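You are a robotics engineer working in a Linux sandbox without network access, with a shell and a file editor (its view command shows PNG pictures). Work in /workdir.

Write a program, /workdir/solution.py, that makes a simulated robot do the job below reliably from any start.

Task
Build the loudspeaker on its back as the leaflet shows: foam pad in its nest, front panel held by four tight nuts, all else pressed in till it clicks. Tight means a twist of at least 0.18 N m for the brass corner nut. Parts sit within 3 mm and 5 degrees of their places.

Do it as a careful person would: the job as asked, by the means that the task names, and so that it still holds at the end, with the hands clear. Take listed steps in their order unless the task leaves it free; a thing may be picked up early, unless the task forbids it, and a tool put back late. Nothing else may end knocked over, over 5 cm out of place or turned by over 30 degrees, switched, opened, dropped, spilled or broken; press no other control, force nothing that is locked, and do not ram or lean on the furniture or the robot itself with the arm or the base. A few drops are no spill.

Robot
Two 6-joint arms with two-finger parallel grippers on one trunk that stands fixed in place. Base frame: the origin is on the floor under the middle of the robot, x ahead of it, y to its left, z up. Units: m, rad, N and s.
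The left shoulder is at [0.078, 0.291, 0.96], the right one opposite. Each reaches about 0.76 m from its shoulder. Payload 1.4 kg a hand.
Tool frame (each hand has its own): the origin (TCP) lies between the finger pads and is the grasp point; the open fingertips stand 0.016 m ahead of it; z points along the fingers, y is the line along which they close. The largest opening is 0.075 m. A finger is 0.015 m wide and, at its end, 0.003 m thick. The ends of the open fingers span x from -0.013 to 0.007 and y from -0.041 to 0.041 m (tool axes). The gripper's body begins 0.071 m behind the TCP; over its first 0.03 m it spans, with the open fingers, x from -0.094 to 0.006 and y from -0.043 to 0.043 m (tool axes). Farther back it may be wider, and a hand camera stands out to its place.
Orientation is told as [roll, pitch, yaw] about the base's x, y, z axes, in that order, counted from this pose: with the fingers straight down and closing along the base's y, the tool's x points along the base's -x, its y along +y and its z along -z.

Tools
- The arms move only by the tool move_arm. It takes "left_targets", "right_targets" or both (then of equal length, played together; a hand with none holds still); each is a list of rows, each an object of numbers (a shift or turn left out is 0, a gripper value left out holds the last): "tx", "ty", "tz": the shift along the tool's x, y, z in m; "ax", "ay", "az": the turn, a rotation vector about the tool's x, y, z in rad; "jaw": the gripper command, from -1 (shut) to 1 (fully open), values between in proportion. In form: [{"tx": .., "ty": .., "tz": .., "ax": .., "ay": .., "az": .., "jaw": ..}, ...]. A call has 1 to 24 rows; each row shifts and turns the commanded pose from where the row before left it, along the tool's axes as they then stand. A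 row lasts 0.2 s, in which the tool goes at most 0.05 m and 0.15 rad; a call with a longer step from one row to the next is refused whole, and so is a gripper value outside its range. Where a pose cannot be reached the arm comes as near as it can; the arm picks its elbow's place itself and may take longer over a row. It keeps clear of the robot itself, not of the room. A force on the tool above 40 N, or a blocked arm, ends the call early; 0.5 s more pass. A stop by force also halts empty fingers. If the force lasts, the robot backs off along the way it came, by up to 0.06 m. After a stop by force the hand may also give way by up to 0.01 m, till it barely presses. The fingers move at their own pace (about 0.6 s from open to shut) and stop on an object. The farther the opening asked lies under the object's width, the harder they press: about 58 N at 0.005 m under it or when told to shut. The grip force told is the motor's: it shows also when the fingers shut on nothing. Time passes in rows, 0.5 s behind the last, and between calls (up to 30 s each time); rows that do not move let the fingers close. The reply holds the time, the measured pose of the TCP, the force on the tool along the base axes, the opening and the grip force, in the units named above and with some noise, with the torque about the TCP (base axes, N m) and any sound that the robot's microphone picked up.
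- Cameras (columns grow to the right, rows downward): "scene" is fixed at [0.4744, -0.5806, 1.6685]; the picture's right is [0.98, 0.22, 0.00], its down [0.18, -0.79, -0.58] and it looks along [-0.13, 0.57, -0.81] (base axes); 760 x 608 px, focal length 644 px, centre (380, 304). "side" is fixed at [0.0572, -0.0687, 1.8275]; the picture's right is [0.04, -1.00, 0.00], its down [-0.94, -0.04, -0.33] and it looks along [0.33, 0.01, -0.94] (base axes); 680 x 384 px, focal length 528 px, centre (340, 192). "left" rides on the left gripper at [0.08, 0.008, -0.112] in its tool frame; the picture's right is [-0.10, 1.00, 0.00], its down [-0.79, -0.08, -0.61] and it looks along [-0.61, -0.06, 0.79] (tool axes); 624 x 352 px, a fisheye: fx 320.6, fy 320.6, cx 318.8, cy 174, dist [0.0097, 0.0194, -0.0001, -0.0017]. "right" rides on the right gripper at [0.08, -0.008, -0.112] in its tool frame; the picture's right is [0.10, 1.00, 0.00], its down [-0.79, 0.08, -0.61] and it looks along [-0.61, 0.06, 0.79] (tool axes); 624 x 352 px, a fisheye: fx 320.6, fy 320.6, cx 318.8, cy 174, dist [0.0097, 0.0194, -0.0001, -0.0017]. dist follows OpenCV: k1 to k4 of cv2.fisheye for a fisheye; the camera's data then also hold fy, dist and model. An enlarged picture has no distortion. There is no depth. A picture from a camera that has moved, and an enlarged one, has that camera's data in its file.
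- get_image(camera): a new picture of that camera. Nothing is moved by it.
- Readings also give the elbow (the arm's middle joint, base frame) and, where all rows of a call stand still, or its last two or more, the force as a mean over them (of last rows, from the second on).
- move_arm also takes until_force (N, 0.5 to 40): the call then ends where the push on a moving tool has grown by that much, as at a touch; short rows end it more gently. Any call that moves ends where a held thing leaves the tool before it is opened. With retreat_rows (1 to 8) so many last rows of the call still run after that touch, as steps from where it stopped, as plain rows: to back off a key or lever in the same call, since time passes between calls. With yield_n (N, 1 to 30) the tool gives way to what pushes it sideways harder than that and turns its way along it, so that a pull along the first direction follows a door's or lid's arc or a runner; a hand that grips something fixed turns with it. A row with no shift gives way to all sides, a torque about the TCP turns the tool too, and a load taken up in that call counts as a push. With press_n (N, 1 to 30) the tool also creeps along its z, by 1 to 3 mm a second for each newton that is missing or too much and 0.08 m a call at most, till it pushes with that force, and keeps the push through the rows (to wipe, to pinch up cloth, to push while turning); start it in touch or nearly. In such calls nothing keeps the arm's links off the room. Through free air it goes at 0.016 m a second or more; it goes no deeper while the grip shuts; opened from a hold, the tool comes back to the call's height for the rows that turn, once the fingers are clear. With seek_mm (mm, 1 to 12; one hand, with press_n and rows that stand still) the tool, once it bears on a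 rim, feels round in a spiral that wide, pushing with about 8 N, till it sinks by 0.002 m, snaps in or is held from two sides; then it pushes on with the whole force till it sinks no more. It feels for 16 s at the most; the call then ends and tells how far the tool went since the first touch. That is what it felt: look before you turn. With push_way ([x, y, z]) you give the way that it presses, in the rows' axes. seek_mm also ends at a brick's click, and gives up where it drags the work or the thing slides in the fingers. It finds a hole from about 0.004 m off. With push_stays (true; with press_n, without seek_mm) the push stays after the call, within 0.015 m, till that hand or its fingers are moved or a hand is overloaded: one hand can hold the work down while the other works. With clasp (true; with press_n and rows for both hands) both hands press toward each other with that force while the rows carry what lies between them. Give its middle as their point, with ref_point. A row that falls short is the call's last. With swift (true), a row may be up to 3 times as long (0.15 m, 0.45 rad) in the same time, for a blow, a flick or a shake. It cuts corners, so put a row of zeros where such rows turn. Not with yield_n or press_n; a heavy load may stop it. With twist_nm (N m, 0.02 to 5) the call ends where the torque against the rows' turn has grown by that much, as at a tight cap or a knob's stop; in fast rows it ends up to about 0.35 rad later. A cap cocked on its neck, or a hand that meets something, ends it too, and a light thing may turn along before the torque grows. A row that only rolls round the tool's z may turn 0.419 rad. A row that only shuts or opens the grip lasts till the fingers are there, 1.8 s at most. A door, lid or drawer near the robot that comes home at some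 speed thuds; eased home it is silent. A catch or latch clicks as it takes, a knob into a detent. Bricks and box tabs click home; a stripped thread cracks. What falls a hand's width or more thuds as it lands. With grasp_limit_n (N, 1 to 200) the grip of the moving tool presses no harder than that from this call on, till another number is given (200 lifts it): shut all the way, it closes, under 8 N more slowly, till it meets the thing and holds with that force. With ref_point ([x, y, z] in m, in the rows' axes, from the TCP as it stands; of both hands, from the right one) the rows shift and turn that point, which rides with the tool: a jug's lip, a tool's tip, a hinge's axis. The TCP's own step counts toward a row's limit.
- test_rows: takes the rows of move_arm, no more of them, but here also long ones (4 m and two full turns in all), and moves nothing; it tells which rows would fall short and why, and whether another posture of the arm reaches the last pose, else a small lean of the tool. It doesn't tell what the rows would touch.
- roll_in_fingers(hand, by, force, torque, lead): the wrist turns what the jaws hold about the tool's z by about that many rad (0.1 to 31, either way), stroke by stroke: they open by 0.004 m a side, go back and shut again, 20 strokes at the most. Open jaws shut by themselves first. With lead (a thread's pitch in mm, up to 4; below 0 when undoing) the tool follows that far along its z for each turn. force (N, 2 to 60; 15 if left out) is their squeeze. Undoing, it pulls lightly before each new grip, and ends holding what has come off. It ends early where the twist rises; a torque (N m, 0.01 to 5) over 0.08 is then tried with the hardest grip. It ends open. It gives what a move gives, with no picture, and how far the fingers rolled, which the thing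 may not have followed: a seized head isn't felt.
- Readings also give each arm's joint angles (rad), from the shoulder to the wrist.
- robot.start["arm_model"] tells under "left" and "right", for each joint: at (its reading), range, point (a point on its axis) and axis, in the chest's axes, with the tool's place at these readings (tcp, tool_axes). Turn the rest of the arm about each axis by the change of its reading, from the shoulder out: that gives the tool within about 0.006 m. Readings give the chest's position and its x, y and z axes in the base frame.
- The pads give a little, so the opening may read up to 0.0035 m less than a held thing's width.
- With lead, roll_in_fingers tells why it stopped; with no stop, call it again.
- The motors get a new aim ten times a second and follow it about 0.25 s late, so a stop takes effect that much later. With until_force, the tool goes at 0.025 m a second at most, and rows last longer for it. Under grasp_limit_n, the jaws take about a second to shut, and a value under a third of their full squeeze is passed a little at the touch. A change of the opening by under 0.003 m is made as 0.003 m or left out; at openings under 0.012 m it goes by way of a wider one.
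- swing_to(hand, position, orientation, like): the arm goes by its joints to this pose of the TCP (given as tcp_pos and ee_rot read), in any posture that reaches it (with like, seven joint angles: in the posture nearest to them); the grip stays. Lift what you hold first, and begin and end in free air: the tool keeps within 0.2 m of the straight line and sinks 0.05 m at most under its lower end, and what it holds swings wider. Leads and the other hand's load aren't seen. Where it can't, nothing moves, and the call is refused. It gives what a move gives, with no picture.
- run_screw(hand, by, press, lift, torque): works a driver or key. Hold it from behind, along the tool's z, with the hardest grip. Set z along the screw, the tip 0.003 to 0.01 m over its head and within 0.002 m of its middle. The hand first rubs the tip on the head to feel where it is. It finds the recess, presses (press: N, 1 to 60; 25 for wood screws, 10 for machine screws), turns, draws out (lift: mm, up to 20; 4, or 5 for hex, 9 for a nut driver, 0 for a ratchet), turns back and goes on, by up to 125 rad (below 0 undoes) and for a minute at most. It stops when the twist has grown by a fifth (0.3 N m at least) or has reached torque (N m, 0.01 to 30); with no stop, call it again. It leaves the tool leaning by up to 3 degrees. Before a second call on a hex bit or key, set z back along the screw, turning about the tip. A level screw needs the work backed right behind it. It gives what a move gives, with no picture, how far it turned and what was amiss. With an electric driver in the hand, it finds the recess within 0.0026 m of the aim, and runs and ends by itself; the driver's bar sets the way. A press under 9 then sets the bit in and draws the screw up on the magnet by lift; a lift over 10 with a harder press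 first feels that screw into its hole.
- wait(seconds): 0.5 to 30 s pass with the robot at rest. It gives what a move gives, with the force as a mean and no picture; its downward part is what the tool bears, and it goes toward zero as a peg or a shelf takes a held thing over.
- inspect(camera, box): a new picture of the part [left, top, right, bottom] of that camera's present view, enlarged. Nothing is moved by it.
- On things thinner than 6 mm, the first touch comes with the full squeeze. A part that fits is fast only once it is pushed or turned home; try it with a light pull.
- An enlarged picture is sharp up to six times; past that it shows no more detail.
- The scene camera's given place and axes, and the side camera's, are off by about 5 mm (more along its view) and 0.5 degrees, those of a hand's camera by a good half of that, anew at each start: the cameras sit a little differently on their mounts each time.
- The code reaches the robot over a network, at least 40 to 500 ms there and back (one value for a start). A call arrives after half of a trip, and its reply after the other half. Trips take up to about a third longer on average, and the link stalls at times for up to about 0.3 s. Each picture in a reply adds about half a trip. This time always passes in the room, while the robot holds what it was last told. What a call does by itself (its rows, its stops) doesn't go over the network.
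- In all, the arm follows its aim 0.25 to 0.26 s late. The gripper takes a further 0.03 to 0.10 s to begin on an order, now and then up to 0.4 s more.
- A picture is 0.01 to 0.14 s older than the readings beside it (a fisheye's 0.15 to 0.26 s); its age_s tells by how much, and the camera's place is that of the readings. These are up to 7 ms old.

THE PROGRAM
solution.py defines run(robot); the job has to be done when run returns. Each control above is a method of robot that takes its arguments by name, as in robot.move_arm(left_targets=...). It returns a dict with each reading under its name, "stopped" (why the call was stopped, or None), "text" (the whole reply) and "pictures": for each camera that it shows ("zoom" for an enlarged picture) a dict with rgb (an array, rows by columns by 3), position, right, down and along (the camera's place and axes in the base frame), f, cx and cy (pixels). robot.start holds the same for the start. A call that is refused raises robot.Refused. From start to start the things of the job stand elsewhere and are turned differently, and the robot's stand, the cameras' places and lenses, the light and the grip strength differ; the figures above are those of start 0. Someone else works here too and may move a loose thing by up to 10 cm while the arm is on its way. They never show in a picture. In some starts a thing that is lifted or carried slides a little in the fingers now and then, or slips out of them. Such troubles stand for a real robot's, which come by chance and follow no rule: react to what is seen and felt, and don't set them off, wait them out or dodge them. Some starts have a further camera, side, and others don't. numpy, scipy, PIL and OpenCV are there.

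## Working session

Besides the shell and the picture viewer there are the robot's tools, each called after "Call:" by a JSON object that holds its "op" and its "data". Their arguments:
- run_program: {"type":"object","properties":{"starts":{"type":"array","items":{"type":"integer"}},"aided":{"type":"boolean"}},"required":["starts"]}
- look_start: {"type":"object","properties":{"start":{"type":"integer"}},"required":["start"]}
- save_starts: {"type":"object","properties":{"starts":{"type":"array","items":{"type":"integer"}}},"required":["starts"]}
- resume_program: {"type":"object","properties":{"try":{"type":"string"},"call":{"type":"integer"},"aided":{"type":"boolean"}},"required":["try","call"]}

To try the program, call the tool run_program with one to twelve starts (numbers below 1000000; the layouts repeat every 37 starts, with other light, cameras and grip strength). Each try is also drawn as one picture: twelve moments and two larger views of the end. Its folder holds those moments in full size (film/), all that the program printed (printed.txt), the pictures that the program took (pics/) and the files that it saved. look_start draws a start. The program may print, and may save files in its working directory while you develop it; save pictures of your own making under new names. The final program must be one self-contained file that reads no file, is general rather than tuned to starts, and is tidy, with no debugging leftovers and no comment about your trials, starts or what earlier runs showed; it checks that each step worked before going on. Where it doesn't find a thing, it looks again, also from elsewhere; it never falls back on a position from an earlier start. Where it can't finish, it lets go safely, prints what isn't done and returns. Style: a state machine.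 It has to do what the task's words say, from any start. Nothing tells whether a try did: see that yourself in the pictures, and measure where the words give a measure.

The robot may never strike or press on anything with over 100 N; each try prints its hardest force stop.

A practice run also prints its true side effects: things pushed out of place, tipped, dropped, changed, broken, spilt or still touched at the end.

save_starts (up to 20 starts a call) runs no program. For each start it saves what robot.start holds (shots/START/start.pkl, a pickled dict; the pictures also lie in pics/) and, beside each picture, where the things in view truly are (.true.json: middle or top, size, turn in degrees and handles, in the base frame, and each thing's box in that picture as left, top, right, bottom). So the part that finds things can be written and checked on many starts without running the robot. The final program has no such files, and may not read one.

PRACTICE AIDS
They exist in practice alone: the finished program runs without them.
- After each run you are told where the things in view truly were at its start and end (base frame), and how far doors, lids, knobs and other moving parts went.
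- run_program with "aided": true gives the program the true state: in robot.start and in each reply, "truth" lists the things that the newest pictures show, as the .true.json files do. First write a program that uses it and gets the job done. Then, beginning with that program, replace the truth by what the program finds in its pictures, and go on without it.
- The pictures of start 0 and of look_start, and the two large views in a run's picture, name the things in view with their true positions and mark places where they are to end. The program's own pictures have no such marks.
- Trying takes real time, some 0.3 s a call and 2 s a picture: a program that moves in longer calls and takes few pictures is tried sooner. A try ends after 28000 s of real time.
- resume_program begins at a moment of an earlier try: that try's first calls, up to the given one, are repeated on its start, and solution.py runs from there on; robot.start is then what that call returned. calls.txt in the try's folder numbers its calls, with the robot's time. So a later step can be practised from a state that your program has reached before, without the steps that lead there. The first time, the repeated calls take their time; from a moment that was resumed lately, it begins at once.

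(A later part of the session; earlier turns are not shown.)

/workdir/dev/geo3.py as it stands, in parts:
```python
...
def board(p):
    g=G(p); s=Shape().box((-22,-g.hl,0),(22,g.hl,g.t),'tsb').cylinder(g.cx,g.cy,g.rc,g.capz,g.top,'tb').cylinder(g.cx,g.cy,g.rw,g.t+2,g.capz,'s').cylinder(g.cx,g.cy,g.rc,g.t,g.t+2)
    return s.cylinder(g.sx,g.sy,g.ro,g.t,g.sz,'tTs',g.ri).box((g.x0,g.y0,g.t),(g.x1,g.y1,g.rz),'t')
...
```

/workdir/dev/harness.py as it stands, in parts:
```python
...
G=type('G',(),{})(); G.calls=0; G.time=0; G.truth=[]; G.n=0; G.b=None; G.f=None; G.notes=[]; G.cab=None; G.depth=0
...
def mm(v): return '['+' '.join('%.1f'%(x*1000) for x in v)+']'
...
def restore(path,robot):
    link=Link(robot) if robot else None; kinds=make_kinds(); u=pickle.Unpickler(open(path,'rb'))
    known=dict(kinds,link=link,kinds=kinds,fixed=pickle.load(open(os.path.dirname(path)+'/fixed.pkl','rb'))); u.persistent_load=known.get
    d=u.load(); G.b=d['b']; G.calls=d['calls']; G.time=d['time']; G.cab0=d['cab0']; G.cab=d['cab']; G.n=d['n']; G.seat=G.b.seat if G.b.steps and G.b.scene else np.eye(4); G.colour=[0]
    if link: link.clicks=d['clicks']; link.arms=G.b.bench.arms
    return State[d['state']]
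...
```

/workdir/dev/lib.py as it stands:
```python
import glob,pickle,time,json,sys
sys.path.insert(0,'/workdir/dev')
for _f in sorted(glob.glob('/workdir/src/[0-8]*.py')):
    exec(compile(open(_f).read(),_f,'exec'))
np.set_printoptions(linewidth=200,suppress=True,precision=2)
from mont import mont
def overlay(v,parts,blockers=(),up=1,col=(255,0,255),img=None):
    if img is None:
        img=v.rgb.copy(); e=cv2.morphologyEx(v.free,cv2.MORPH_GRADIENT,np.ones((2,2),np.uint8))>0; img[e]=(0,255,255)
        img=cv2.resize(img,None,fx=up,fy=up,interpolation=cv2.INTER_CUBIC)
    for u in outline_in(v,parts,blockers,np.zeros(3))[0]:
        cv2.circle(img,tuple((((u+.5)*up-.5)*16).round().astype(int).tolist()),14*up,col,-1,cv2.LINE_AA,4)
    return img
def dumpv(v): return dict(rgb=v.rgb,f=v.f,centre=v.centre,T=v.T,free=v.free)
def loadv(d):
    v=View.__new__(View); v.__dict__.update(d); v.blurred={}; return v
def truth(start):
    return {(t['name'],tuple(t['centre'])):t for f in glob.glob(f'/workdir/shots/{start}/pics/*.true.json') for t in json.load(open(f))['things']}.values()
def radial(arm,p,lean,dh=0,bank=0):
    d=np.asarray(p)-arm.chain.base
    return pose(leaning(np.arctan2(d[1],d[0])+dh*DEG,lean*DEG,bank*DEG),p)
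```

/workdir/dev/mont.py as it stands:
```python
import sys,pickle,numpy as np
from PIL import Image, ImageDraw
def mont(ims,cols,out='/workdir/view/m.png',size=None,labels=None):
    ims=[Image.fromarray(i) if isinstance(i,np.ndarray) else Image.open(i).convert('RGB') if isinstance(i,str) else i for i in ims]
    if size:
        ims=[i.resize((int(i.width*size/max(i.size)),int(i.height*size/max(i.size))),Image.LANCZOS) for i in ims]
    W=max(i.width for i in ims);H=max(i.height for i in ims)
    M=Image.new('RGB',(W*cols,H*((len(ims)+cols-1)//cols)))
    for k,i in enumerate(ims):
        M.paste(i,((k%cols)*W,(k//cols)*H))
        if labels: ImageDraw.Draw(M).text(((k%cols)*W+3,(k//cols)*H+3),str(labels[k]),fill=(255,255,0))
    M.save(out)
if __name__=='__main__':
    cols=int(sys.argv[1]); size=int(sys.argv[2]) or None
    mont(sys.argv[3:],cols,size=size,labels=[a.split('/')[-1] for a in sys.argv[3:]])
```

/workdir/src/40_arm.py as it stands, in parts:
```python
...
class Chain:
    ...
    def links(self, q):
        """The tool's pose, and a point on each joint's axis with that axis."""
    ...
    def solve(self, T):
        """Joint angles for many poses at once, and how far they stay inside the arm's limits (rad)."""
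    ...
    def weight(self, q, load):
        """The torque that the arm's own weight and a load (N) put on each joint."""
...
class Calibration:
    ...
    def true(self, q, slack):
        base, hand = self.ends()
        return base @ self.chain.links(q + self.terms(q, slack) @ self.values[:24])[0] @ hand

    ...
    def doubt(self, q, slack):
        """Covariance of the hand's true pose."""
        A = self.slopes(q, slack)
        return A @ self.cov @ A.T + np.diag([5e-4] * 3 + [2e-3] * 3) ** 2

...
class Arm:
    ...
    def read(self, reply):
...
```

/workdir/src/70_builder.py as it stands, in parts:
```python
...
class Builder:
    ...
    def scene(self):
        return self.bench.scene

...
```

```bash
cd /workdir; cat src/50_scene.py
```

```text
# ---------------------------------------------------------------- what stands where, and how to hold it

Grasps = namedtuple("Grasps", "G width cost")
Press = namedtuple("Press", "point opening ahead")
PAD_POINTS = [(-1, 6), (-1, 10), (2, 12), (-4, 12)]
FINGERTIP = np.array([6.5, 0, 16]) * MM


def pinches(points, headings, leans, width, cost=0.0, lowest=-np.inf):
    """Tool poses that put a point of the pads on a point of the part; `lowest` bounds the fingertips from below."""
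    rows = np.array([(*p, h, lean, *pad) for p in points for h in headings for lean in leans for pad in PAD_POINTS], float)
    R = leaning(*(rows[:, 3:5].T * DEG))
    p = rows[:, :3] - np.einsum("nij,nj->ni", R[..., [0, 2]], rows[:, 5:])
    keep = (p[:, 2:] + R[:, 2, [0, 2]] @ np.array([(-6.5, 6.5), (14, 16)])).min(1) >= lowest
    return Grasps(pose(R, p * MM)[keep], np.full(keep.sum(), width * MM), cost + 0.06 * (rows[keep, 6] - 6))


def joined(*grasps):
    return Grasps(*(np.concatenate(column) for column in zip(*grasps)))


class Kind:
    """A sort of part. Lengths go in as mm.

    turns: it looks the same after 1/turns of a turn about its axis (0: after any turn)
    entry: how far above its seat it first meets it;  short: how far above its seat it is let go
    hover: from how much higher than its entry it is lined up
    lying: the tilt of its axis when it lies on its side
    press: a point of its top, and with what opening and how far ahead of that point the fingertips press it home
    """

    def __init__(self, name, shape, turns, grasps=None, entry=0.0, short=0.0, lying=0.0, weight=0.0, grip=200.0,
                 clicks=True, press=None, hover=12):
        self.name, self.shape, self.turns, self.grasps = name, shape, turns, grasps
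        self.entry, self.short, self.hover, self.lying = entry * MM, short * MM, hover * MM, lying * DEG
        self.weight, self.grip, self.clicks, self.soft = weight, grip, clicks, grip < 10
        self.press = press and Press(*(np.array(value) * MM for value in press))
        self.corners = shape.corners()
        self.middle = np.array([0, 0, self.corners[:, 2].max() / 2])
        self.overturn = pose(turn(X * np.pi), 2 * self.middle)
        self.reach = np.linalg.norm(self.corners[:, :2], axis=1).max()
        self.size = np.linalg.norm(self.corners - self.middle, axis=1).max()
        self.zoom = "close" if self.size < 0.04 else "normal" if self.size < 0.1 else "wide"
        self.skin = np.vstack([self.corners] + [grid(*np.linspace(a[:2], b[:2], 9).T, a[2:])
                                                for solid, a, b, _ in shape.solids if solid == "box"])

    def spins(self):
        count = self.turns or 24
        return spin(np.arange(count) * 2 * np.pi / count)


def make_kinds():
    leans, any_lean = range(-35, 56, 5), range(-135, 136, 5)

    def on_axis(heights, width, leans=leans, **options):
        return pinches([(0, 0, z) for z in heights], (0,), leans, width, **options)

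    web = np.degrees(np.arctan2(44, 73))
    panel = joined(
        pinches([(30, 0, 5)], (90, -90), leans, 46.5, lowest=-7),
        pinches([(-36, 56.5, 5), (-36, -56.5, 5)], (0, 180), leans, 27, 0.8, lowest=-7),
        pinches([(-94.5, 0, 5)], (90, -90), leans, 31, 3.0, lowest=-7),
        *(pinches([(13.6, 29.9 * j, 5)], (web * j + 90, web * j - 90), leans, 30, 0.4, lowest=-7) for j in (1, -1)))
    crossover = pinches([(0, 16, 21)], range(0, 360, 10), leans, 28, lowest=11)
    foam = pinches([(x, 0, 17) for x in (-12, 0, 12)], (0, 180), leans, 50, lowest=8)
    tube = joined(on_axis((10, 16), 24, any_lean), on_axis((34,), 30, any_lean))
    ring = pinches([(0, 46.5 * j, z) for j in (1, -1) for z in (6.5, 8)], (0,), leans, 9, lowest=2)
    return {kind.name: kind for kind in (
        Kind("cabinet", cabinet_shape(), 1),
        Kind("crossover", crossover_shape(), 1, crossover, entry=6, weight=0.8, press=((0, 9, 28), 0, 0)),
        Kind("capacitor", capacitor_shape(), 0, on_axis((10, 16, 21, 26), 16, any_lean), entry=6.3, lying=90,
             press=((0, 0, 32), 0, 0)),
        Kind("foam", foam_shape(), 2, foam, entry=7, grip=6, clicks=False, press=((0, 0, 26), 25, 0)),
        Kind("panel", panel_shape(), 1, panel, entry=STUD_TOP - RIM, weight=2.5, clicks=False, press=((25, 0, 9), 40, 0)),
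        Kind("nut", nut_shape(), 0, on_axis((7, 9), 22.5, lowest=2), entry=STUD_TOP - FACE, short=6, weight=0.3, grip=30,
             clicks=False, hover=30),
        Kind("tube", tube_shape(), 0, tube, entry=30, short=12, lying=84.3, grip=30, press=((0, 0, 39), 21.5, 0)),
        Kind("tweeter", tweeter_shape(), 0, on_axis((21, 23), 44, lowest=17), entry=15, weight=1.0,
             press=((0, 0, 25), 32, 0)),
        Kind("woofer", woofer_shape(), 0, on_axis((51, 54), 22, lowest=45.5), entry=41.3, weight=4.5,
             press=((0, 0, 65), 0, 0)),
        Kind("ring", ring_shape(), 0, ring, entry=2, short=1, press=((0, 0, 9), 75, 21)))}


# The leaflet's steps in their order: a kind of part and its seat in the cabinet (mm).
LEAFLET = ([("crossover", (52, 0, FLOOR)), ("capacitor", (52, -19, 13.7)), ("foam", (-45, 0, FLOOR)), ("panel", (0, 0, RIM))]
           + [("nut", (*STUDS[i], FACE)) for i in (2, 0, 3, 1)] + [("tube", (37, y, 63)) for y in (-44, 44)]
           + [("tweeter", (70, 0, 78)), ("woofer", (-36, 0, 51.7)), ("ring", (-36, 0, 97.5))])


class Thing:
    """A part on the table. `seated`: it has gone into the cabinet; `up`: the evidence that its top end is truly its top."""

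    def __init__(self, kind, T, seated=False):
        self.kind, self.T, self.seated, self.up = kind, T, seated, 0.0
        self.failures = self.misses = 0

    @property
    def part(self):
        return self.kind.shape, self.T

    @property
    def middle(self):
        return moved(self.T, self.kind.middle)

    def update(self, T):
        """Takes a new pose; of those that look the same, the one nearest to the old."""
        if self.kind.name == "capacitor" and T[:3, 2] @ self.T[:3, 2] < 0:
            T = T @ self.kind.overturn
        if self.kind.turns:
            self.T = max(T @ self.kind.spins(), key=lambda same: same[:3, 0] @ self.T[:3, 0])
        else:
            self.T = pose(swing(self.T[:3, 2], T[:3, 2]) @ self.T[:3, :3], T[:3, 3])

    def flip(self):
        self.T, self.up = self.T @ self.kind.overturn, -self.up


class Relief:
    """The heights of everything on the table, to tell how clear of it a hand is."""
    ORIGIN, SIZE, MARGINS, UNIT = np.array([0, -0.7]), (850, 1400), (0, 2, 4, 7, 12, 18), 1e-4

    def __init__(self, board, parts):
        self.ground = np.full(self.SIZE, (board[2, 3] - BOARD_THICKNESS * MM) / self.UNIT, np.int16)
        self.stamp(self.ground, Shape().box((*BOARD_HALF, -10), (-BOARD_HALF[0], -BOARD_HALF[1], 0)), board)
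        self.layers = [np.zeros(self.SIZE, np.int16)]
        for shape, T in parts:
            self.stamp(self.layers[0], shape, T)
        for inner, outer in zip(self.MARGINS, self.MARGINS[1:]):
            disc = cv2.getStructuringElement(cv2.MORPH_ELLIPSE, (2 * (outer - inner) + 1,) * 2)
            self.layers.append(cv2.dilate(self.layers[-1], disc))

    def cells(self, points):
        return np.clip(((points[..., :2] - self.ORIGIN) / MM + 0.5).astype(int), 0, np.array(self.SIZE) - 1)

    def stamp(self, heights, shape, T):
        for corners, holes in shape.hulls():
            corners = moved(T, corners)
            cells = self.cells(corners)
            low, high = cells.min(0), cells.max(0) + 1
            mask = np.zeros(high - low, np.uint8)
            cv2.fillConvexPoly(mask, cv2.convexHull((cells - low)[:, ::-1].astype(np.int32)), 1)
            for x, y, r in holes if abs(T[2, 2]) > 0.99 else ():
                centre = self.cells(moved(T, [x, y, 0])) - low
                cv2.circle(mask, (int(centre[1]), int(centre[0])), int(r / MM), 0, -1)
            patch = heights[low[0]:high[0], low[1]:high[1]]
            patch[mask > 0] = np.maximum(patch[mask > 0], corners[:, 2].max() / self.UNIT)

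    def height(self, points, layer=0):
        i, j = np.moveaxis(self.cells(np.asarray(points)), -1, 0)
        return np.maximum(self.ground[i, j], self.layers[layer][i, j]) * self.UNIT

    def clearance(self, poses, points):
        """For each pose: how far the points stay from the things, and how far above the table or board."""
        result = np.zeros((2, len(poses)))
        for first in range(0, len(poses), 200):
            some = poses[first:first + 200]
            world = points @ np.swapaxes(some[:, :3, :3], 1, 2) + some[:, None, :3, 3]
            index, z = self.cells(world) @ (self.SIZE[1], 1), world[..., 2]
            clear = np.max([np.minimum(z - layer.take(index) * self.UNIT, (margin + 0.5) * MM)
                            for margin, layer in zip(self.MARGINS, self.layers)], 0)
            result[:, first:first + 200] = clear.min(1), (z - self.ground.take(index) * self.UNIT).min(1)
        return result


class Scene:
    def __init__(self, kinds, board):
        self.kinds, self.board, self.board_shape = kinds, board, board_shape()
        self.cabinet = Thing(kinds["cabinet"], board, seated=True)
        self.panel = Thing(kinds["panel"], board @ shift(np.array(PANEL_REST) * MM))
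        self.things = [self.cabinet, self.panel]
        self.trunk, self.leaflet = (trunk_shape(), np.eye(4)), (leaflet_shape(), board)

    def loose(self, name):
        return [thing for thing in self.things if thing.kind.name == name and not thing.seated]

    def add(self, kind, T):
        thing = self.panel if kind is self.panel.kind else Thing(kind, T)
        thing.T = T
        self.things.append(thing)

    def under(self, point, kind):
        """The place on the ground under a point."""
        return np.r_[point[:2], self.ground(point, kind)]

    @property
    def assembly(self):
        return [thing for thing in self.things if thing.seated]

    def move_assembly(self, T):
        """Sets the cabinet, with all that is in it, level on the board at about T."""
        move = shift(T[0, 3], T[1, 3], self.board[2, 3]) @ spin(yaw_of(T)) @ inv(self.cabinet.T)
        for thing in self.assembly:
            thing.T = move @ thing.T

    def parts(self, *without):
        return [thing.part for thing in self.things if thing not in without] + [(self.board_shape, self.board)]

    def relief(self, *without):
        return Relief(self.board, self.parts(*without) + [self.trunk, self.leaflet])

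    def ground(self, points, kind=None):
        """The height of the surface that a part would rest on at each point."""
        surfaces = [(self.board, BOARD_HALF, 0)]
        if kind is self.panel.kind:
            surfaces += [(self.board, BOARD_HALF, PANEL_REST[2]), (self.cabinet.T, (110, 70), RIM)]
        elif kind is not self.cabinet.kind:
            surfaces += [(self.cabinet.T, (110, 70), FLOOR), (self.panel.T, (110, 70), FACE - RIM)]
        height = np.full(np.shape(points)[:-1], self.board[2, 3] - BOARD_THICKNESS * MM)
        for T, half, top in surfaces:
            over = (np.abs(moved(inv(T), points)[..., :2]) < np.array(half) * MM).all(-1)
            height = np.where(over, np.maximum(height, T[2, 3] + top * MM), height)
        return height

    def dropped(self, kind, T, tilted=False):
        """The part lowered till it rests on the ground under its middle or, if tilted, under any corner."""
        corners = moved(T, kind.corners)
        return shift(0, 0, (self.ground(corners if tilted else moved(T, kind.middle), kind) - corners[:, 2]).max()) @ T
```

```bash
cd /workdir; cat src/30_models.py | sed -n 1,143p | cut -c1-150; grep -n "^def \|^class \|    def " src/20_vision.py src/10_math.py | cut -d: -f3- | tr '\n' ';' | sed 's/def //g; s/  */ /g'
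```

```text
# ---------------------------------------------------------------- the things of the job (mm)

CORNERS = [(1, 1), (1, -1), (-1, -1), (-1, 1)]
BOARD_THICKNESS, FLOOR, RIM, FACE, STUD_TOP = 10.5, 10.0, 84.0, 93.0, 104.4
STUDS = [(97 * i, 57 * j) for i, j in CORNERS]
HOLES = [(-36, 0, 43), (70, 0, 16.5), (37, 44, 12.4), (37, -44, 12.4)]
BOARD_HALF, PANEL_REST = (150, 380), (0, 178, 14)


def board_shape():
    """The work board with its pegs and the rails under the panel; the origin is on its top."""
    s = Shape().rect((-146.7, -377), (146.7, 377), 0)
    for y in (-215, -270):
        s.cylinder(-28, y, 7, 0, 16)
    for x, half in ((-82, 62), (16, 62), (102, 32)):
        s.box((x - 5, PANEL_REST[1] - half, 0), (x + 5, PANEL_REST[1] + half, PANEL_REST[2]))
    return s


def leaflet_shape():
    """What the hands keep off behind the board, where the leaflet leans back."""
    s = Shape().box((270, -900, 0), (600, 900, 95))
    for x in range(153, 260, 15):
        s.box((x, -900, 0), (600, 160, np.clip(1.9 * (x - 140), 95, 275)))
    return s.box((270, -900, 0), (600, 160, 275))


def trunk_shape():
    s = Shape().box((-50, -460, 845), (170, 460, 885))
    for y in (-300, 300):
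        s.cylinder(60, y, 65, 885, 1050)
    return s


def cabinet_shape():
    s = Shape()
    s.rect((-109.8, -70), (109.8, 70), RIM).rect((-109.8, -70), (109.8, 70), 0).rect((-99.6, -59.6), (99.6, 59.6), RIM)
    s.box((-110, -70, 0), (110, 70, FLOOR)).circle(52, 16, FLOOR, 14.1).circle(52, -19, FLOOR, 7.6)
    for i in (1, -1):
        s.box((-109.8, 59.6 * i, 0), (109.8, 70 * i, RIM)).box((99.6 * i, -70, 0), (109.8 * i, 70, RIM))
    for i, j in CORNERS:
        s.line((109.8 * i, 70 * j, 0), (109.8 * i, 70 * j, RIM)).box((90 * i, 50 * j, 0), (100 * i, 60 * j, RIM))
        s.cylinder(97 * i, 57 * j, 2.8, RIM, STUD_TOP, "s")
        for grown in (0, 4):
            x, y, z = 52 + (22.8 + grown) * i, (35.7 + grown) * j, FLOOR + 6
            s.line((x, y, z), (x, 24.7 * j, z)).line((x, y, z), (52 + 11.8 * i, y, z))
    return s


def stud_shape():
    """The end of a stud that stands out of the panel."""
    return Shape().cylinder(0, 0, 2.8, 0, STUD_TOP - FACE - 0.9, "s").circle(0, 0, STUD_TOP - FACE, 1.9)


def panel_shape():
    holes = HOLES + [(x, y, 3.5) for x, y in STUDS]
    s = Shape().box((-110, -70, 0), (110, 70, FACE - RIM), "t", holes)
    for x, y, r in holes:
        s.circle(x, y, FACE - RIM, r)
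        if r > 10:
            s.circle(x, y, 0, r)
    return s


def crossover_shape():
    s = Shape().box((-22, -35, 0), (22, 35, 3.7), "tsb").box((-20, -31.6, 3.7), (-14.1, -2.1, 8.5), "t")
    s.cylinder(0, 16, 14.1, 26, 28, "tb").cylinder(0, 16, 13.5, 5.7, 26, "s").cylinder(0, 16, 14.1, 3.7, 5.7)
    return s.cylinder(0, -19, 11, 3.7, 10, "tTs", 8.5)


def capacitor_shape():
    return Shape().cylinder(0, 0, 8, 0.6, 31.4, "s").cylinder(0, 0, 7.3, 0, 32, "tb")


def foam_shape():
    return Shape().box((-40.2, -25, 2), (40.2, 25, 24.2), "tsb").box((-37, -22, 0), (37, 22, 26))


def nut_shape():
    return Shape().cylinder(0, 0, 11.2, 0, 11, "tsbT", 3.3)


def tube_shape():
    s = Shape().cylinder(0, 0, 10.9, 0, 1.5, "bB", 9.4).cylinder(0, 0, 12.05, 1.5, 30, "s", 9.5)
    return s.cylinder(0, 0, 15, 30, 39, "tsbT", 9.5)


def tweeter_shape():
    s = Shape().cylinder(0, 0, 15, 0, 16, "sb").cylinder(0, 0, 22, 16, 24.2, "tsb")
    return s.circle(0, 0, 25.4, 11).cylinder(0, 0, 7, 24.2, 31)


def woofer_shape():
    s = Shape().cylinder(0, 0, 25.7, 0, 14, "sb").cylinder(0, 0, 28, 14, 30).cylinder(0, 0, 40, 34, 41)
    s.cylinder(0, 0, 50, 41.3, 44.3, "tbT", 41).circle(0, 0, 42, 34.4)
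    return s.cylinder(0, 0, 11, 41.3, 55, "s").cylinder(0, 0, 7, 55, 64)


def ring_shape():
    return Shape().cylinder(0, 0, 51, 0, 9, "tbTB", 42)


# A finger's cut at several depths: tool z, x of its slanting edge, thickness.
FINGER = np.array([(16, -7.5, 3), (2, -17, 5), (-11, -28, 7), (-25, -43, 12.5), (-38, -57, 18), (-48, -76, 24),
                   (-55, -97, 28), (-72, -97, 30)])


def finger_shape():
    """The outline of the open fingers as their own camera sees it, in tool axes."""
    outline = np.array([(-39.3, 39.4, -22.3), (-23, 37.8, -7), (-12.8, 37.5, 5.2), (-6.2, 37.5, 13.4), (6.5, 37.5, 16),
                        (6.5, 40.5, 16), (7, 42.6, 2.1), (7.5, 44.5, -11.1), (7.5, 50.2, -25.4), (7.5, 55.9, -38.6)])
    s = Shape()
    for points in (outline, outline * [1, -1, 1]):
            s.line(a, b)
    return s


def hand_hulls(opening, spare):
    """Convex pieces that hold the fingers and the gripper's body, in tool axes, grown by `spare` mm."""
    pieces = [[(x, side * (opening * 500 + y), z + spare * (z > 15)) for z, back, thick in pair
               for x in (back - spare, 7.5 + spare) for y in (-spare, thick + spare)]
              for side in (1, -1) for pair in zip(FINGER, FINGER[1:])]
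    pieces.append([(x, y, z) for x in (-97, 10) for y in (-48, 48) for z in (-68 + spare, -100)])
    return [np.array(piece) * MM for piece in pieces]


def hand_points(opening):
    """Points all over the hand and its camera, closest together at the fingertips, in tool axes."""
    points = []
    for z in (16, 12, 7, 1, -6, -14, -23, -34, -46, -55, -70):
        back, thick = (np.interp(-z, -FINGER[:, 0], FINGER[:, k]) for k in (1, 2))
        xs = np.linspace(back, 7, 3 + int(-back / 20))
        ys = (0, thick) if thick < 12 else (0, thick / 2, thick)
        points += [(x, side * (opening * 500 + y), z) for x in xs for y in ys for side in (1, -1)]
    points += [(x, y, -69) for x in np.linspace(-96, 9, 7) for y in np.linspace(-45, 45, 5)]
    points += [(x, y, z) for x, y in [(-96, -45), (-96, 0), (-96, 45), (10, -45), (10, 0), (10, 45)] for z in (-85, -103)]
    points += [p + (-44, 0, z) for p in 42 * around(8) for z in (-135, -175, -215)]
    points += [(x, y, z) for x, z in ((66, -117), (78, -108), (91, -100), (110, -126), (86, -145)) for y in (-24, 0, 24)]
    points += [(x, y, -118) for x in (15, 38) for y in (-14, 14)]
    return np.array(points) * MM
class Shape:; __init__(self):; line(self, a, b):; rect(self, low, high, z):; circle(self, x, y, z, r):; box(self, low, high, edges="", holes=()):; cylinder(self, x, y, r, z0, z1, edges="", bore=0.0):; hulls(self):; corners(self):; ball(self):; outline(self, eye, pitch):; hides(self, eye, points, grow):;class View:; __init__(self, picture):; eye(self):; project(self, points):; shows(self, points, rim=4):; cover(self, hulls):; cut(self, middle, radius, pitch=0.0):; level(self, k):;sampled(image, pixels, mode=cv2.INTER_LINEAR):;clear_of(eye, points, parts, blockers):;unhidden(view, points, parts, blockers):;outlines(view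, parts, spacing):;outline_in(view, parts, blockers, pivot, spacing=7):;edges_across(view, pixels, along, across, k, reach):;settle(J, strength, place, x, spent, widths):;promising(J, strength, reach):;spreads(shifts=(), turns=()):;fit(views, parts, pivot, twists, blockers=(), search=True):;fit_hard(views, parts, pivot, twists, blockers=(), enough=0.68, tries=45):;class Trouble(Exception):;class Lost(Trouble):;class NoWay(Trouble):;class Stopped(Trouble):;class OutOfReach(Stopped):;turn(vector):;rotvec(R):;pose(R=None, p=(0, 0, 0)):;shift(*p):;spin(angle):;inv(T):;moved(T, points):;unit(v):;wrap(angle):;around(count):;grid(xs, ys, zs=(0,)):;yaw_of(T):;heading_of(T, near):;tilt_of(T):;swing(a, b):;blend(A, B, parts):;gap(A, B):;leaning(heading, lean, bank=0.0):;
```

```bash
cd /workdir; for f in runs/*/log.txt; do awk -v f=$f '/^[A-Z]+ .*c[0-9]+ t/{st=$1" "$2" "$3} /held thing left/{if(st!~/SCREW|TIGHTEN|RECOVER/){sub(/.*! /,""); print substr(f,6,12), st, $1,$2,$3,$4,$5; want=1}} want&&/^   (see|search) /{print "      ", substr($0,1,140); want=0}' $f; done 2>/dev/null | cut -c1-160 | head -40
```

```text
026_start3/l  204 stopped in row 7
026_start3/l  TROUBLE Stopped('stopped in row 7
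026_start3/l  capacitor: stopped in row 7
          see capacitor l -60/-10/0 0.00 col 0.00 moved [0.0 0.0 0.0] 0.0deg tilt 13 true-est [25.7 -36.2 -9.2] yaw -148.0 tilt 90 rel.cab [52.0 41
028_start3/l PICK nut c95 102 stopped in row 7
028_start3/l PICK nut c95 TROUBLE Stopped('stopped in row 7
          see nut r -60/-10/-0 0.04 moved [0.0 0.0 0.0] 0.0deg tilt 0 err [-9.8 -28.0 -0.1] y3 t0 #12
030_start3/l INSERT nut c535 536 stopped in row 5
030_start3/l INSERT nut c535 TROUBLE Stopped('stopped in row 5
          see nut r -61/-12/0 0.70 moved [-0.8 7.9 -1.5] 6.7deg tilt 0 err [4.7 -1.7 0.2] y154 t0 #121
030_start5/l INSERT nut c109 110 stopped in row 5
030_start5/l INSERT nut c109 TROUBLE Stopped('stopped in row 5
          see nut r -45/-10/0 0.61 moved [10.0 3.4 -0.4] 0.8deg tilt 0 err [-3.2 1.5 0.2] y-101 t0 #12
032_start3/l INSERT panel c68 70 stopped in row 6
032_start3/l INSERT panel c68 TROUBLE Stopped('stopped in row 6
          see panel l -150/-10/1 0.16 moved [0.0 0.0 0.0] 0.0deg tilt 2 err [25.3 115.9 -29.8] y-91 t39 at [25.0 115.0 62.5] #4
032_start5/l INSERT nut c104 105 stopped in row 5
032_start5/l INSERT nut c104 TROUBLE Stopped('stopped in row 5
          see nut r -45/-10/-0 0.64 moved [9.3 5.4 -0.4] 0.4deg tilt 0 err [-2.4 2.2 0.3] y-96 t0 #12
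032_start5/l INSERT nut c126 127 stopped in row 5
032_start5/l INSERT nut c126 TROUBLE Stopped('stopped in row 5
          see nut r -45/-11/1 0.07 moved [0.0 0.0 0.0] 0.0deg tilt 2 err [22.0 -0.2 5.6] y-88 t90 #15
036_start5/l FINISH nut c128 Not done: nut, nut, nut,
037_start10/ INSERT nut c108 110 heard: thud | stopped
037_start10/ INSERT nut c108 TROUBLE Stopped('stopped in row 20
          see nut r -75/-10/0 0.68 moved [-7.7 -6.6 -0.5] 4.5deg tilt 0 err [-2.0 0.8 -0.4] y-95 t0 #12
037_start14/ INSERT nut c106 107 stopped in row 5
037_start14/ INSERT nut c106 TROUBLE Stopped('stopped in row 5
          see nut r -45/-10/0 0.65 moved [7.1 5.5 -0.3] 0.2deg tilt 0 err [-0.2 0.3 0.2] y-97 t0 #12
037_start14/ INSERT nut c124 126 heard: thud | stopped
037_start14/ INSERT nut c124 TROUBLE Stopped('stopped in row 1
          see nut r -45/-10/-0 0.59 moved [-16.1 -6.4 -0.3] 0.3deg tilt 0 err [0.0 0.1 0.3] y118 t0 #15
```

```bash
cd /workdir; awk '/^SCREW nut c381/{f=1} f' runs/037_start13/log.txt | grep -E "cabinet|nut [0-9]" | cut -c1-140; ls runs/037_start13/my* | tail -6 | xargs python3 dev/mont.py 3 400; sed -n '/^def fit(/,/^def fit_hard/p' src/20_vision.py
```

```text
   cabinet 0.70/251 [1.1 1.1 0.0] [0.4 -0.9 2.1] total [1.0 -0.7 6.8] #52
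   nut 0.58 height 6.2 err [0.0 0.7 0.8] y-124 t0 at [97.0 58.0 105.5] #53
   cabinet 0.79/377 [3.9 -8.5 4.0] [-2.0 -3.8 -16.3] total [4.4 -7.9 -9.5] #54
   nut 0.50 height 3.5 err [-5.2 10.4 1.5] y145 t0 at [96.0 58.0 103.5] #55
   cabinet 0.78/360 [4.2 -5.0 7.3] [-4.4 -8.9 -21.9] total [8.2 -11.1 -31.3] #56
   nut 0.51 height 1.2 err [-7.3 12.8 1.8] y56 t0 at [98.0 57.0 101.5] #57
def fit(views, parts, pivot, twists, blockers=(), search=True):
    """Moves the parts together about the pivot, till their outlines lie on the edges in the pictures."""
    move, spent, spans = np.eye(4), np.zeros(twists.shape[1]), None
    for turn_no in range(6):
        now, centre = [(shape, move @ T) for shape, T in parts], moved(move, pivot)
        seen = [outline_in(view, now, blockers, centre) for view in views]
        if sum(len(o[0]) for o in seen) < 10:
            return Fit(np.eye(4), 0.0, 0, np.zeros((6, 6)))
        if spans is None:
            spans = [2.5 * np.percentile(np.linalg.norm(o[3] @ twists, axis=1), 75) if search and len(o[0]) else 6
                     for o in seen]
        steps = [int(np.clip(np.ceil(span / 24), 1, 6)) for span in spans]
        reach = int(np.clip(max(span / k for span, k in zip(spans, steps)) * 1.3 + 3, 7, 40))
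        found = [edges_across(view, *o[:3], k, reach) + (o[3] / k,) for view, o, k in zip(views, seen, steps) if len(o[0])]
        strength, place, slopes = (np.vstack(column) for column in zip(*found))
        J = slopes @ twists
        starts = promising(J, strength, reach) if search and turn_no == 0 else [0 * spent]
        widths = (3, 2.5, 2, 1.5, 1.2, 1, 1) if turn_no < 2 else (1.5, 1.2, 1, 1, 0.8, 0.8)
        x, hits, weight = max((settle(J, strength, place, x, spent, widths) for x in starts),
                              key=lambda s: 2 * EDGE_TRUST * s[1].sum() - 0.5 * ((s[0] + spent) ** 2).sum())
        spent, twist = spent + x, twists @ x
        move = pose(turn(twist[3:]), centre + twist[:3]) @ shift(-centre) @ move
        if turn_no and max(steps) == 1 and np.abs(J @ x).max() < 0.5:
            break
        spans = [min(span / 2.5, 8 * k) for span, k in zip(spans, steps)]
    return Fit(move, float(hits.mean()), len(hits), slopes.T @ (slopes * weight[:, None]))


def fit_hard(views, parts, pivot, twists, blockers=(), enough=0.68, tries=45):
```

View /workdir/view/m.png

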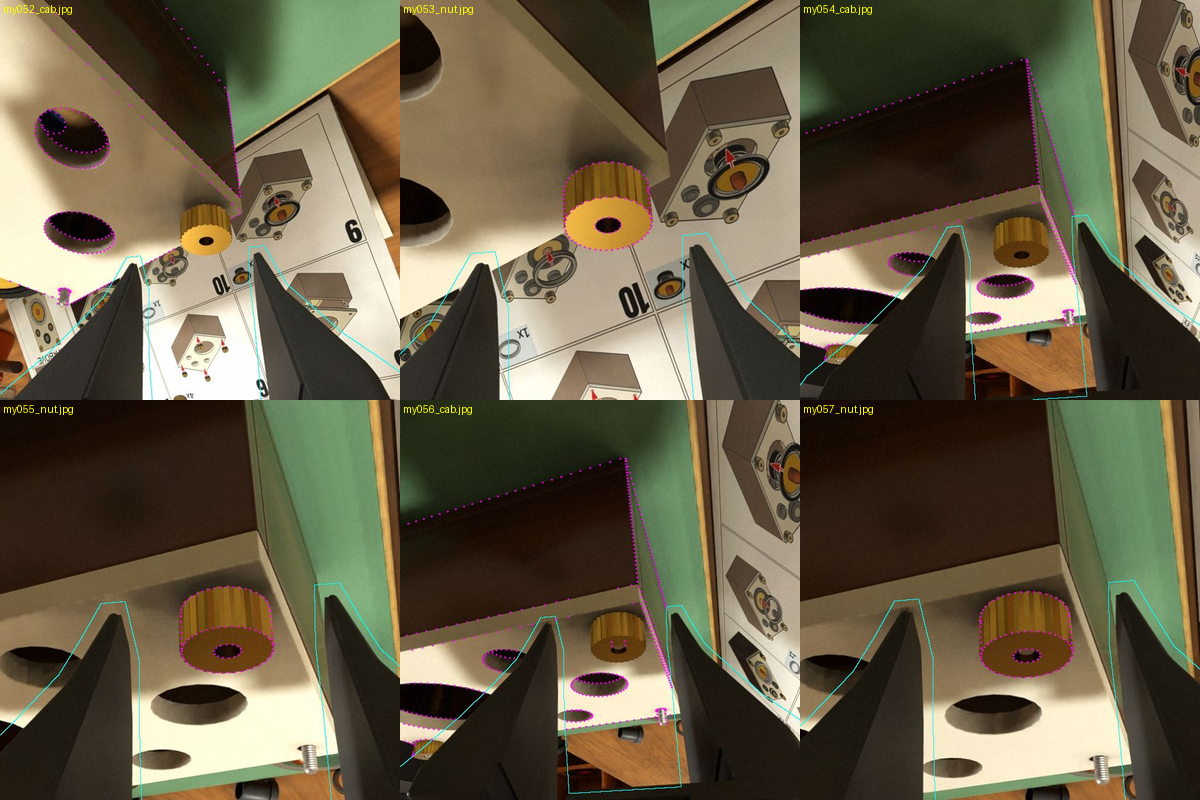

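```bash
cd /workdir/dev; export OMP_NUM_THREADS=1 OPENBLAS_NUM_THREADS=1; awk '/^SCREW nut c381/{f=1} f' ../runs/037_start13/log.txt | grep -E "back|turn" | cut -c1-140 | sed -n '1,2p;11,14p;23,28p'; cat > t8.py <<'EOF'
from harness import *
for c in (381,399,414,424):
    restore('/workdir/runs/037_start13/ck%04d.pkl'%c,None); a=G.b.bench.arms[0]
    print(c,a.q.round(2),a.way,'doubt',mm(np.sqrt(np.diag(a.calibration.doubt(a.q,a.way)))))
print(a.chain.range.T.round(2)); print((a.calibration.values*1000).round(1)); print(len(a.calibration.seen))
for q,s,T,W in a.calibration.seen: print(q.round(2),mm(gap(a.calibration.true(q,s),T)))
EOF
python3 t8.py; grep "   cal l" ../runs/037_start13/log.txt | cut -c1-80
```

```text
   back 37/25/-1 [2.2 -1.0 19.3] w 20.7 F [ 0.6  0.1 -0.6] Mz -0.090 lag [4.4 19.2 -7.0 7.0 16.9 8.2]
   turn 0.15 -102/26/2 [4.9 -6.3 19.9] w 20.9 F [-2.   0.2  1. ] Mz +0.020 lag [-7.1 50.7 -37.1 67.3 -22.8 -47.8]
   back 37/25/-1 [0.9 -1.1 16.5] w 20.7 F [-1.7  2.   0. ] Mz -0.040 lag [3.5 21.9 -14.9 9.5 19.2 10.7]
   turn 0.15 -102/25/1 [5.4 -5.3 17.8] w 20.7 F [-2.4  1.   1.3] Mz +0.050 lag [-7.9 32.1 -0.4 40.5 -31.1 -40.9]
   back 37/25/0 [-1.3 2.6 15.6] w 20.7 F [-2.6  3.6  0.8] Mz -0.040 lag [4.6 31.8 -34.8 8.2 13.5 13.5]
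   turn 0.15 -102/24/1 [4.6 0.2 17.4] w 20.7 F [-1.9  2.   0.5] Mz +0.080 lag [-2.3 28.6 -13.5 25.9 -38.7 -32.7]
   back 37/25/-0 [0.2 -0.4 15.1] w 20.7 F [-2.5  1.4  0.1] Mz -0.050 lag [3.2 10.3 12.7 -12.3 18.1 10.4]
   turn 0.15 -102/24/1 [6.0 -1.4 16.1] w 20.9 F [-0.2  1.3  1.6] Mz +0.070 lag [-3.8 20.0 5.1 21.5 -37.7 -28.3]
   back 37/25/0 [-1.0 2.6 8.0] w 20.9 F [-0.7  1.3  2.8] Mz -0.010 lag [4.2 80.2 -154.8 76.5 14.0 9.1]
   turn 0.15 -102/24/1 [2.0 2.2 7.8] w 20.9 F [-0.5  1.4  0.1] Mz +0.090 lag [-3.7 81.5 -144.1 102.1 -51.2 -39.4]
   back 38/25/0 [-1.4 3.7 13.5] w 20.5 F [-1.8  1.4  0.4] Mz -0.050 lag [4.8 40.2 -50.1 9.2 10.5 0.5]
   turn 0.15 8/23/2 [7.2 -14.7 5.0] w 15.0 F [-1.7  1.4 -1.4] Mz +0.030 lag [-0.0 1.0 -1.7 -1.8 -3.9 0.8]
381 [-1.04  0.03  1.57  1.38  1.57 -0.18] [-1. -1.  1.  1.  1. -1.] doubt [1.0 1.7 1.3 6.6 3.1 2.2]
399 [ 0.45  1.05  0.59  1.32  1.13 -1.4 ] [-1. -1.  1. -1.  1.  1.] doubt [0.8 0.8 1.1 3.2 3.5 2.2]
414 [ 0.45  1.12  0.47  1.38  1.14 -1.39] [-1.  1. -1.  1.  1.  1.] doubt [0.8 0.8 0.8 3.1 3.3 2.2]
424 [0.58 1.06 0.43 1.15 1.82 0.61] [-1. -1.  1. -1.  1. -1.] doubt [0.7 0.7 1.2 2.6 3.0 2.2]
[[-2.58 -1.54  0.03 -1.54  0.03 -2.06]
 [ 3.02  2.06  3.05  1.54  3.11  2.06]]
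[  8.2  -2.4  18.2  39.4  13.8  88.2   0.    0.6   0.5   6.6   5.1  -0.    0.   -0.    0.    1.4  -0.   -0.   -2.4  -1.5  -0.1  -0.6  -1.7  -1.4  35.5  -4.1   3.1   1.2 -12.1  -0.3   3.6  -0.6  -5.4
  -0.9]
10
[0.67 0.47 1.23 1.16 1.64 0.29] [-0.4 0.1 0.1 -1.4 -1.3 0.8]
[0.73 0.56 1.34 0.85 1.82 0.59] [-0.1 0.2 0.4 -1.0 0.7 -1.1]
[0.97 0.81 0.92 1.21 2.25 1.07] [0.8 -0.4 -0.2 3.2 4.1 1.7]
[0.74 0.19 1.87 0.89 1.67 0.65] [-0.0 0.0 0.2 1.7 0.9 -0.4]
[ 0.51  0.24  1.85  0.46  1.54 -0.39] [0.3 0.1 -0.5 -1.9 -0.7 0.4]
[ 0.52  0.31  1.62  1.16  1.55 -0.61] [0.6 0.1 -0.0 -0.0 0.7 1.3]
[ 0.62  0.13  1.92  1.05  1.76 -1.55] [0.2 0.4 0.1 -1.2 1.7 0.1]
[ 0.07  0.45  1.5   1.33  1.23 -1.39] [0.1 -0.5 -0.3 0.2 0.5 -2.2]
[0.04 0.06 1.82 1.19 1.55 0.13] [0.2 -0.8 0.1 -0.2 0.3 0.6]
[-0.31  0.32  1.6   1.16  1.56 -0.04] [0.1 0.2 -0.1 1.2 0.8 1.3]
   cal left True [23.5 -8.1 8.4 17.8 11.8 82.3]
   cal left True [0.4 -0.5 0.4 -3.1 1.6 -3.2]
   cal left True [0.6 -0.6 -0.2 4.0 -2.0 0.3]
   cal left True [1.0 1.6 -2.0 7.8 3.6 1.0]
   cal left True [3.8 -1.2 -0.8 -4.3 1.7 -0.3]
   cal left True [0.9 -0.3 -0.5 0.8 -2.9 1.1]
   cal left True [-1.0 0.9 -0.2 -1.1 -0.8 -0.6]
   cal left True [-2.9 -1.1 0.6 4.1 18.2 -3.3]
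   cal left True [0.9 -0.5 0.3 0.6 -0.7 0.8]
   cal left True [0.2 0.5 -0.0 3.2 0.8 1.3]
```

```bash
cd /workdir/dev; export OMP_NUM_THREADS=1 OPENBLAS_NUM_THREADS=1; cat > t8.py <<'EOF'
from harness import *
import re
for d in sorted(glob.glob('/workdir/runs/037*')+glob.glob('/workdir/runs/028*')):
    cks=sorted(glob.glob(d+'/ck*.pkl'))
    if len(cks)<2: continue
    try: restore(cks[1],None)
    except Exception as e: continue
    if G.b.scene is None: continue
    print(d[-11:],'board err',mm(G.b.scene.board[:3,3]-np.r_[G.cab0[:2],.7705]),*[' '.join(['| off',str((a.calibration.values[:6]*1000).round().astype(int)),'base',str((a.calibration.values[24:29]*1000).round().astype(int))]) for a in G.b.bench.arms])
a=G.b.bench.arms[0]; print(a.chain.lengths,a.chain.crook,a.chain.sense,a.chain.base,a.chain.wrist_in_tool)
EOF
python3 t8.py | sed 's/  */ /g'
```

```text
/028_start0 board err [13.0 -0.8 -10.8] | off [ 1 -1 11 -6 -47 19] base [19 8 -9 7 -9] | off [-2 -5 12 11 3 13] base [ 16 2 -12 -6 -16]
/028_start1 board err [-10.2 -4.1 28.3] | off [ 5 2 1 77 -23 32] base [ 9 3 22 4 -4] | off [-23 0 -3 11 -38 -31] base [-12 0 25 -9 -9]
/028_start2 board err [-5.2 4.5 6.9] | off [ 8 -10 -1 43 -1 -11] base [ 8 6 1 7 -9] | off [ -6 -10 1 -48 1 -26] base [-18 8 6 0 -17]
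/028_start3 board err [-0.5 -0.9 -0.7] | off [ 12 -8 19 21 18 -44] base [ 11 -4 -3 4 -15] | off [ -7 -5 11 -33 1 -7] base [-5 2 -1 0 -9]
/028_start4 board err [3.5 4.3 3.3] | off [-2 -7 7 -4 13 0] base [ 4 1 3 2 -11] | off [16 1 10 15 27 50] base [ 12 2 1 2 -24]
/028_start5 board err [4.5 -7.6 -8.2] | off [ 0 8 7 -8 30 -74] base [ 5 -16 -7 5 -21] | off [ 4 -1 7 20 -48 -7] base [ 17 -17 -6 -6 -15]
/028_start6 board err [-10.2 2.0 0.2] | off [ -5 -12 -3 0 -45 -31] base [ -8 6 -5 3 -16] | off [-1 -2 4 33 20 90] base [ -4 3 -5 -2 -10]
/028_start7 board err [-8.1 -1.0 11.9] | off [ 19 -1 -2 106 18 -8] base [19 3 7 6 -8] | off [-12 -2 -1 -72 -17 8] base [-25 1 12 -8 -14]
/028_start8 board err [11.2 2.7 -0.6] | off [-1 -3 1 33 4 28] base [ 19 2 -5 5 -15] | off [ 8 -1 -5 -17 17 21] base [ 9 0 1 -1 -9]
/028_start9 board err [4.3 -4.1 0.1] | off [-13 -3 4 17 -39 -7] base [ 10 -3 -2 4 -17] | off [ 11 -5 2 -16 27 79] base [ 3 -7 -1 -4 -9]
/037_start0 board err [13.1 -0.7 -10.8] | off [ 1 -8 14 -8 -45 21] base [ 19 8 -10 5 -12] | off [-7 9 4 10 6 7] base [ 12 3 -10 -4 -15]
037_start10 board err [15.1 1.3 2.4] | off [ -6 -13 -2 -21 -10 23] base [ 9 0 -2 5 -6] | off [ 7 1 -8 -52 9 17] base [ 4 -1 1 -4 -12]
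037_start11 board err [12.2 0.8 8.3] | off [ -1 1 -4 -2 -19 -68] base [15 1 6 4 -8] | off [-10 -1 -1 -6 -14 8] base [ 9 2 6 -7 -15]
037_start13 board err [19.1 -7.3 3.3] | off [ 8 -2 18 39 14 88] base [ 35 -4 3 1 -12] | off [-13 -3 -12 35 -24 -19] base [24 -7 -2 -2 -6]
037_start14 board err [-1.8 -14.4 -3.7] | off [-15 -3 2 20 -30 2] base [ 2 -16 -7 5 -11] | off [ 7 -1 -1 -21 -16 -2] base [ -3 -20 0 -3 -11]
/037_start2 board err [-4.4 4.4 7.7] | off [ 5 -8 2 42 1 -10] base [ 7 5 2 7 -10] | off [ -4 -9 -1 -50 0 -28] base [-16 7 7 -3 -15]
[np.float64(0.264044484888437), np.float64(0.2522749293925181), np.float64(0.07399340664802093)] 1.3307934737500833 [-1. 1. 1. 1. 1. -1.] [0.06 0.3 0.92] [-0.04 0. -0.17]
```

```bash
cd /workdir/dev; export OMP_NUM_THREADS=1 OPENBLAS_NUM_THREADS=1; cat > t8.py <<'EOF'
from harness import *
for run,ns in (('037_start13',(52,54,56)),('037_start10',None)):
  fs=[f for f in sorted(glob.glob('/workdir/runs/%s/my*_cab.jpg'%run))]
  for n in ns or [int(os.path.basename(f)[2:5]) for f in fs][8:19]:
    d=pickle.load(open('/workdir/runs/%s/v%03d.pkl'%(run,n),'rb'))
    c=[t for t in d['truth'] if 'cabinet' in t['name']]; nuts=[t['centre'] for t in d['truth'] if 'nut' in t['name'] and t['centre'][2]>.85]
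    est=d['things'][0][1]
    print(n,c[0]['centre'],c[0]['yaw'],nuts,'est',mm(gap(d['board'],est)[[0,1,5]]),'eye',mm(d['T'][:3,3]))
EOF
python3 t8.py; ls ../runs/037_start13 | grep -v "^my\|^v0\|^ck"; tail -3 ../runs/037_start13/calls.txt | cut -c1-200
```

```text
52 [0.427, -0.007, 0.823] -89.0 [[0.331, -0.065, 0.87], [0.524, 0.051, 0.876]] est [1.0 -0.7 6.8] eye [442.7 115.3 976.0]
54 [0.427, -0.006, 0.823] -89.0 [[0.331, -0.065, 0.87], [0.523, 0.052, 0.874]] est [4.4 -7.9 -9.5] eye [582.3 156.0 958.3]
56 [0.428, -0.008, 0.823] -90.0 [[0.331, -0.065, 0.87], [0.526, 0.049, 0.872]] est [8.2 -11.1 -31.3] eye [585.8 152.4 959.6]
26 [0.475, -0.056, 0.823] -90.0 [[0.378, -0.113, 0.872]] est [-0.6 0.9 4.9] eye [362.0 -31.1 1000.8]
28 [0.475, -0.056, 0.823] -90.0 [[0.378, -0.113, 0.87]] est [-1.0 -0.4 0.4] eye [324.1 -158.7 1016.1]
34 [0.475, -0.056, 0.823] -90.0 [[0.377, -0.113, 0.87], [0.574, -0.002, 0.914]] est [-3.6 0.4 -1.2] eye [467.6 -78.8 961.7]
35 [0.475, -0.056, 0.823] -90.0 [[0.377, -0.113, 0.87], [0.574, -0.002, 0.914]] est [-3.6 0.3 -0.9] eye [467.6 -78.8 961.7]
37 [0.475, -0.056, 0.823] -90.0 [[0.377, -0.113, 0.87], [0.573, 0.001, 0.894]] est [-4.1 0.1 -2.0] eye [466.6 -77.5 940.7]
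38 [0.474, -0.056, 0.823] -90.0 [[0.377, -0.113, 0.87], [0.572, 0.001, 0.876]] est [-2.9 -1.3 -5.9] eye [467.4 -78.0 927.3]
40 [0.474, -0.056, 0.823] -90.0 [[0.377, -0.113, 0.87], [0.572, 0.001, 0.876]] est [-1.8 0.5 -0.8] eye [468.2 72.4 924.3]
42 [0.475, -0.055, 0.823] -89.0 [[0.378, -0.112, 0.87], [0.571, 0.003, 0.875]] est [-1.3 2.8 3.1] eye [556.7 138.1 906.4]
44 [0.475, -0.053, 0.823] -89.0 [[0.379, -0.112, 0.87], [0.57, 0.007, 0.873]] est [-1.2 4.8 16.1] eye [556.0 141.4 907.4]
46 [0.475, -0.05, 0.823] -87.0 [[0.38, -0.112, 0.87], [0.569, 0.011, 0.872]] est [0.2 8.6 24.3] eye [552.5 149.0 902.7]
48 [0.475, -0.047, 0.823] -86.0 [[0.382, -0.111, 0.87], [0.567, 0.016, 0.87]] est [-2.7 9.3 44.2] eye [552.3 149.1 904.0]
calls.txt
film
film.png
fixed.pkl
index.txt
log.txt
pics
printed.txt
solution.py
425 984.1 s move_arm
426 985.4 s swing_to
427 987.0 s move_arm
```

```bash
cd /workdir/dev; export OMP_NUM_THREADS=1 OPENBLAS_NUM_THREADS=1; cat > t8.py <<'EOF'
from harness import *
for c in (399,414,424):
    restore('/workdir/runs/037_start13/ck%04d.pkl'%c,None); a=G.b.bench.arms[0]
    print(c,a.q.round(3),'fk err',mm(gap(a.chain.links(a.q)[0],a.reading)),'aim-q',mm(a.aim-a.q),'true-reading',mm(gap(a.reading,a.T)),a.calibration.load,a.force)
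    print('   weight',a.chain.weight(a.q,0).round(2), 'closed form err',mm(gap(a.chain.links(a.chain.solve(a.reading)[0])[0],a.reading)))
print(mm(gap(np.eye(4),a.grip_frame)))
EOF
python3 t8.py; ls ../runs/037_start13/pics | tail -4; python3 -c "
import json,glob;f=sorted(glob.glob('/workdir/runs/037_start13/pics/*.json'))[-1];print(open(f).read()[:500])"
```

```text
399 [ 0.45  1.05  0.59  1.32  1.13 -1.4 ] fk err [0.0 -0.0 0.0 -0.0 -0.0 0.0] aim-q [-3.6 -6.2 7.3 -12.0 0.6 12.5] true-reading [17.9 -0.8 -2.3 48.0 83.7 64.7] 0.0 [ 2.9 -0.4  0.2]
   weight [ 0.   12.33  5.36  0.49  0.28  0.  ] closed form err [-0.1 0.1 -0.0 0.1 -0.0 0.0]
414 [ 0.45  1.12  0.47  1.38  1.14 -1.39] fk err [0.0 -0.0 0.0 -0.0 -0.0 0.0] aim-q [-0.9 22.1 -63.8 28.1 2.2 6.8] true-reading [18.6 -1.1 -0.7 46.5 79.4 65.0] 0.0 [ 3.2 -0.9  2.7]
   weight [ 0.   12.52  5.31  0.48  0.27  0.  ] closed form err [-0.1 0.1 -0.0 0.1 -0.0 0.0]
424 [0.58 1.06 0.43 1.15 1.82 0.61] fk err [0.0 -0.0 0.0 -0.0 -0.0 0.0] aim-q [-1.5 -2.5 39.8 -2.0 -5.3 -1.0] true-reading [23.1 -2.0 -4.6 8.0 45.8 67.7] 0.0 [ 0.7 -0.8  1.2]
   weight [ 0.   12.71  5.7   1.   -0.14  0.  ] closed form err [-0.0 0.0 -0.0 -0.1 -0.0 0.0]
[-1.1 -2.5 0.8 6.5 -0.5 4.8]
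465_zoom.json
465_zoom.png
466_zoom.json
466_zoom.png
{"position": [0.5678, 0.1533, 0.9573], "right": [0.9189, -0.3657, 0.1475], "down": [-0.2886, -0.3687, 0.8836], "along": [-0.2688, -0.8546, -0.4444], "f": 936.7, "cx": 354.3, "cy": 435.5, "age_s": 0.186}
```

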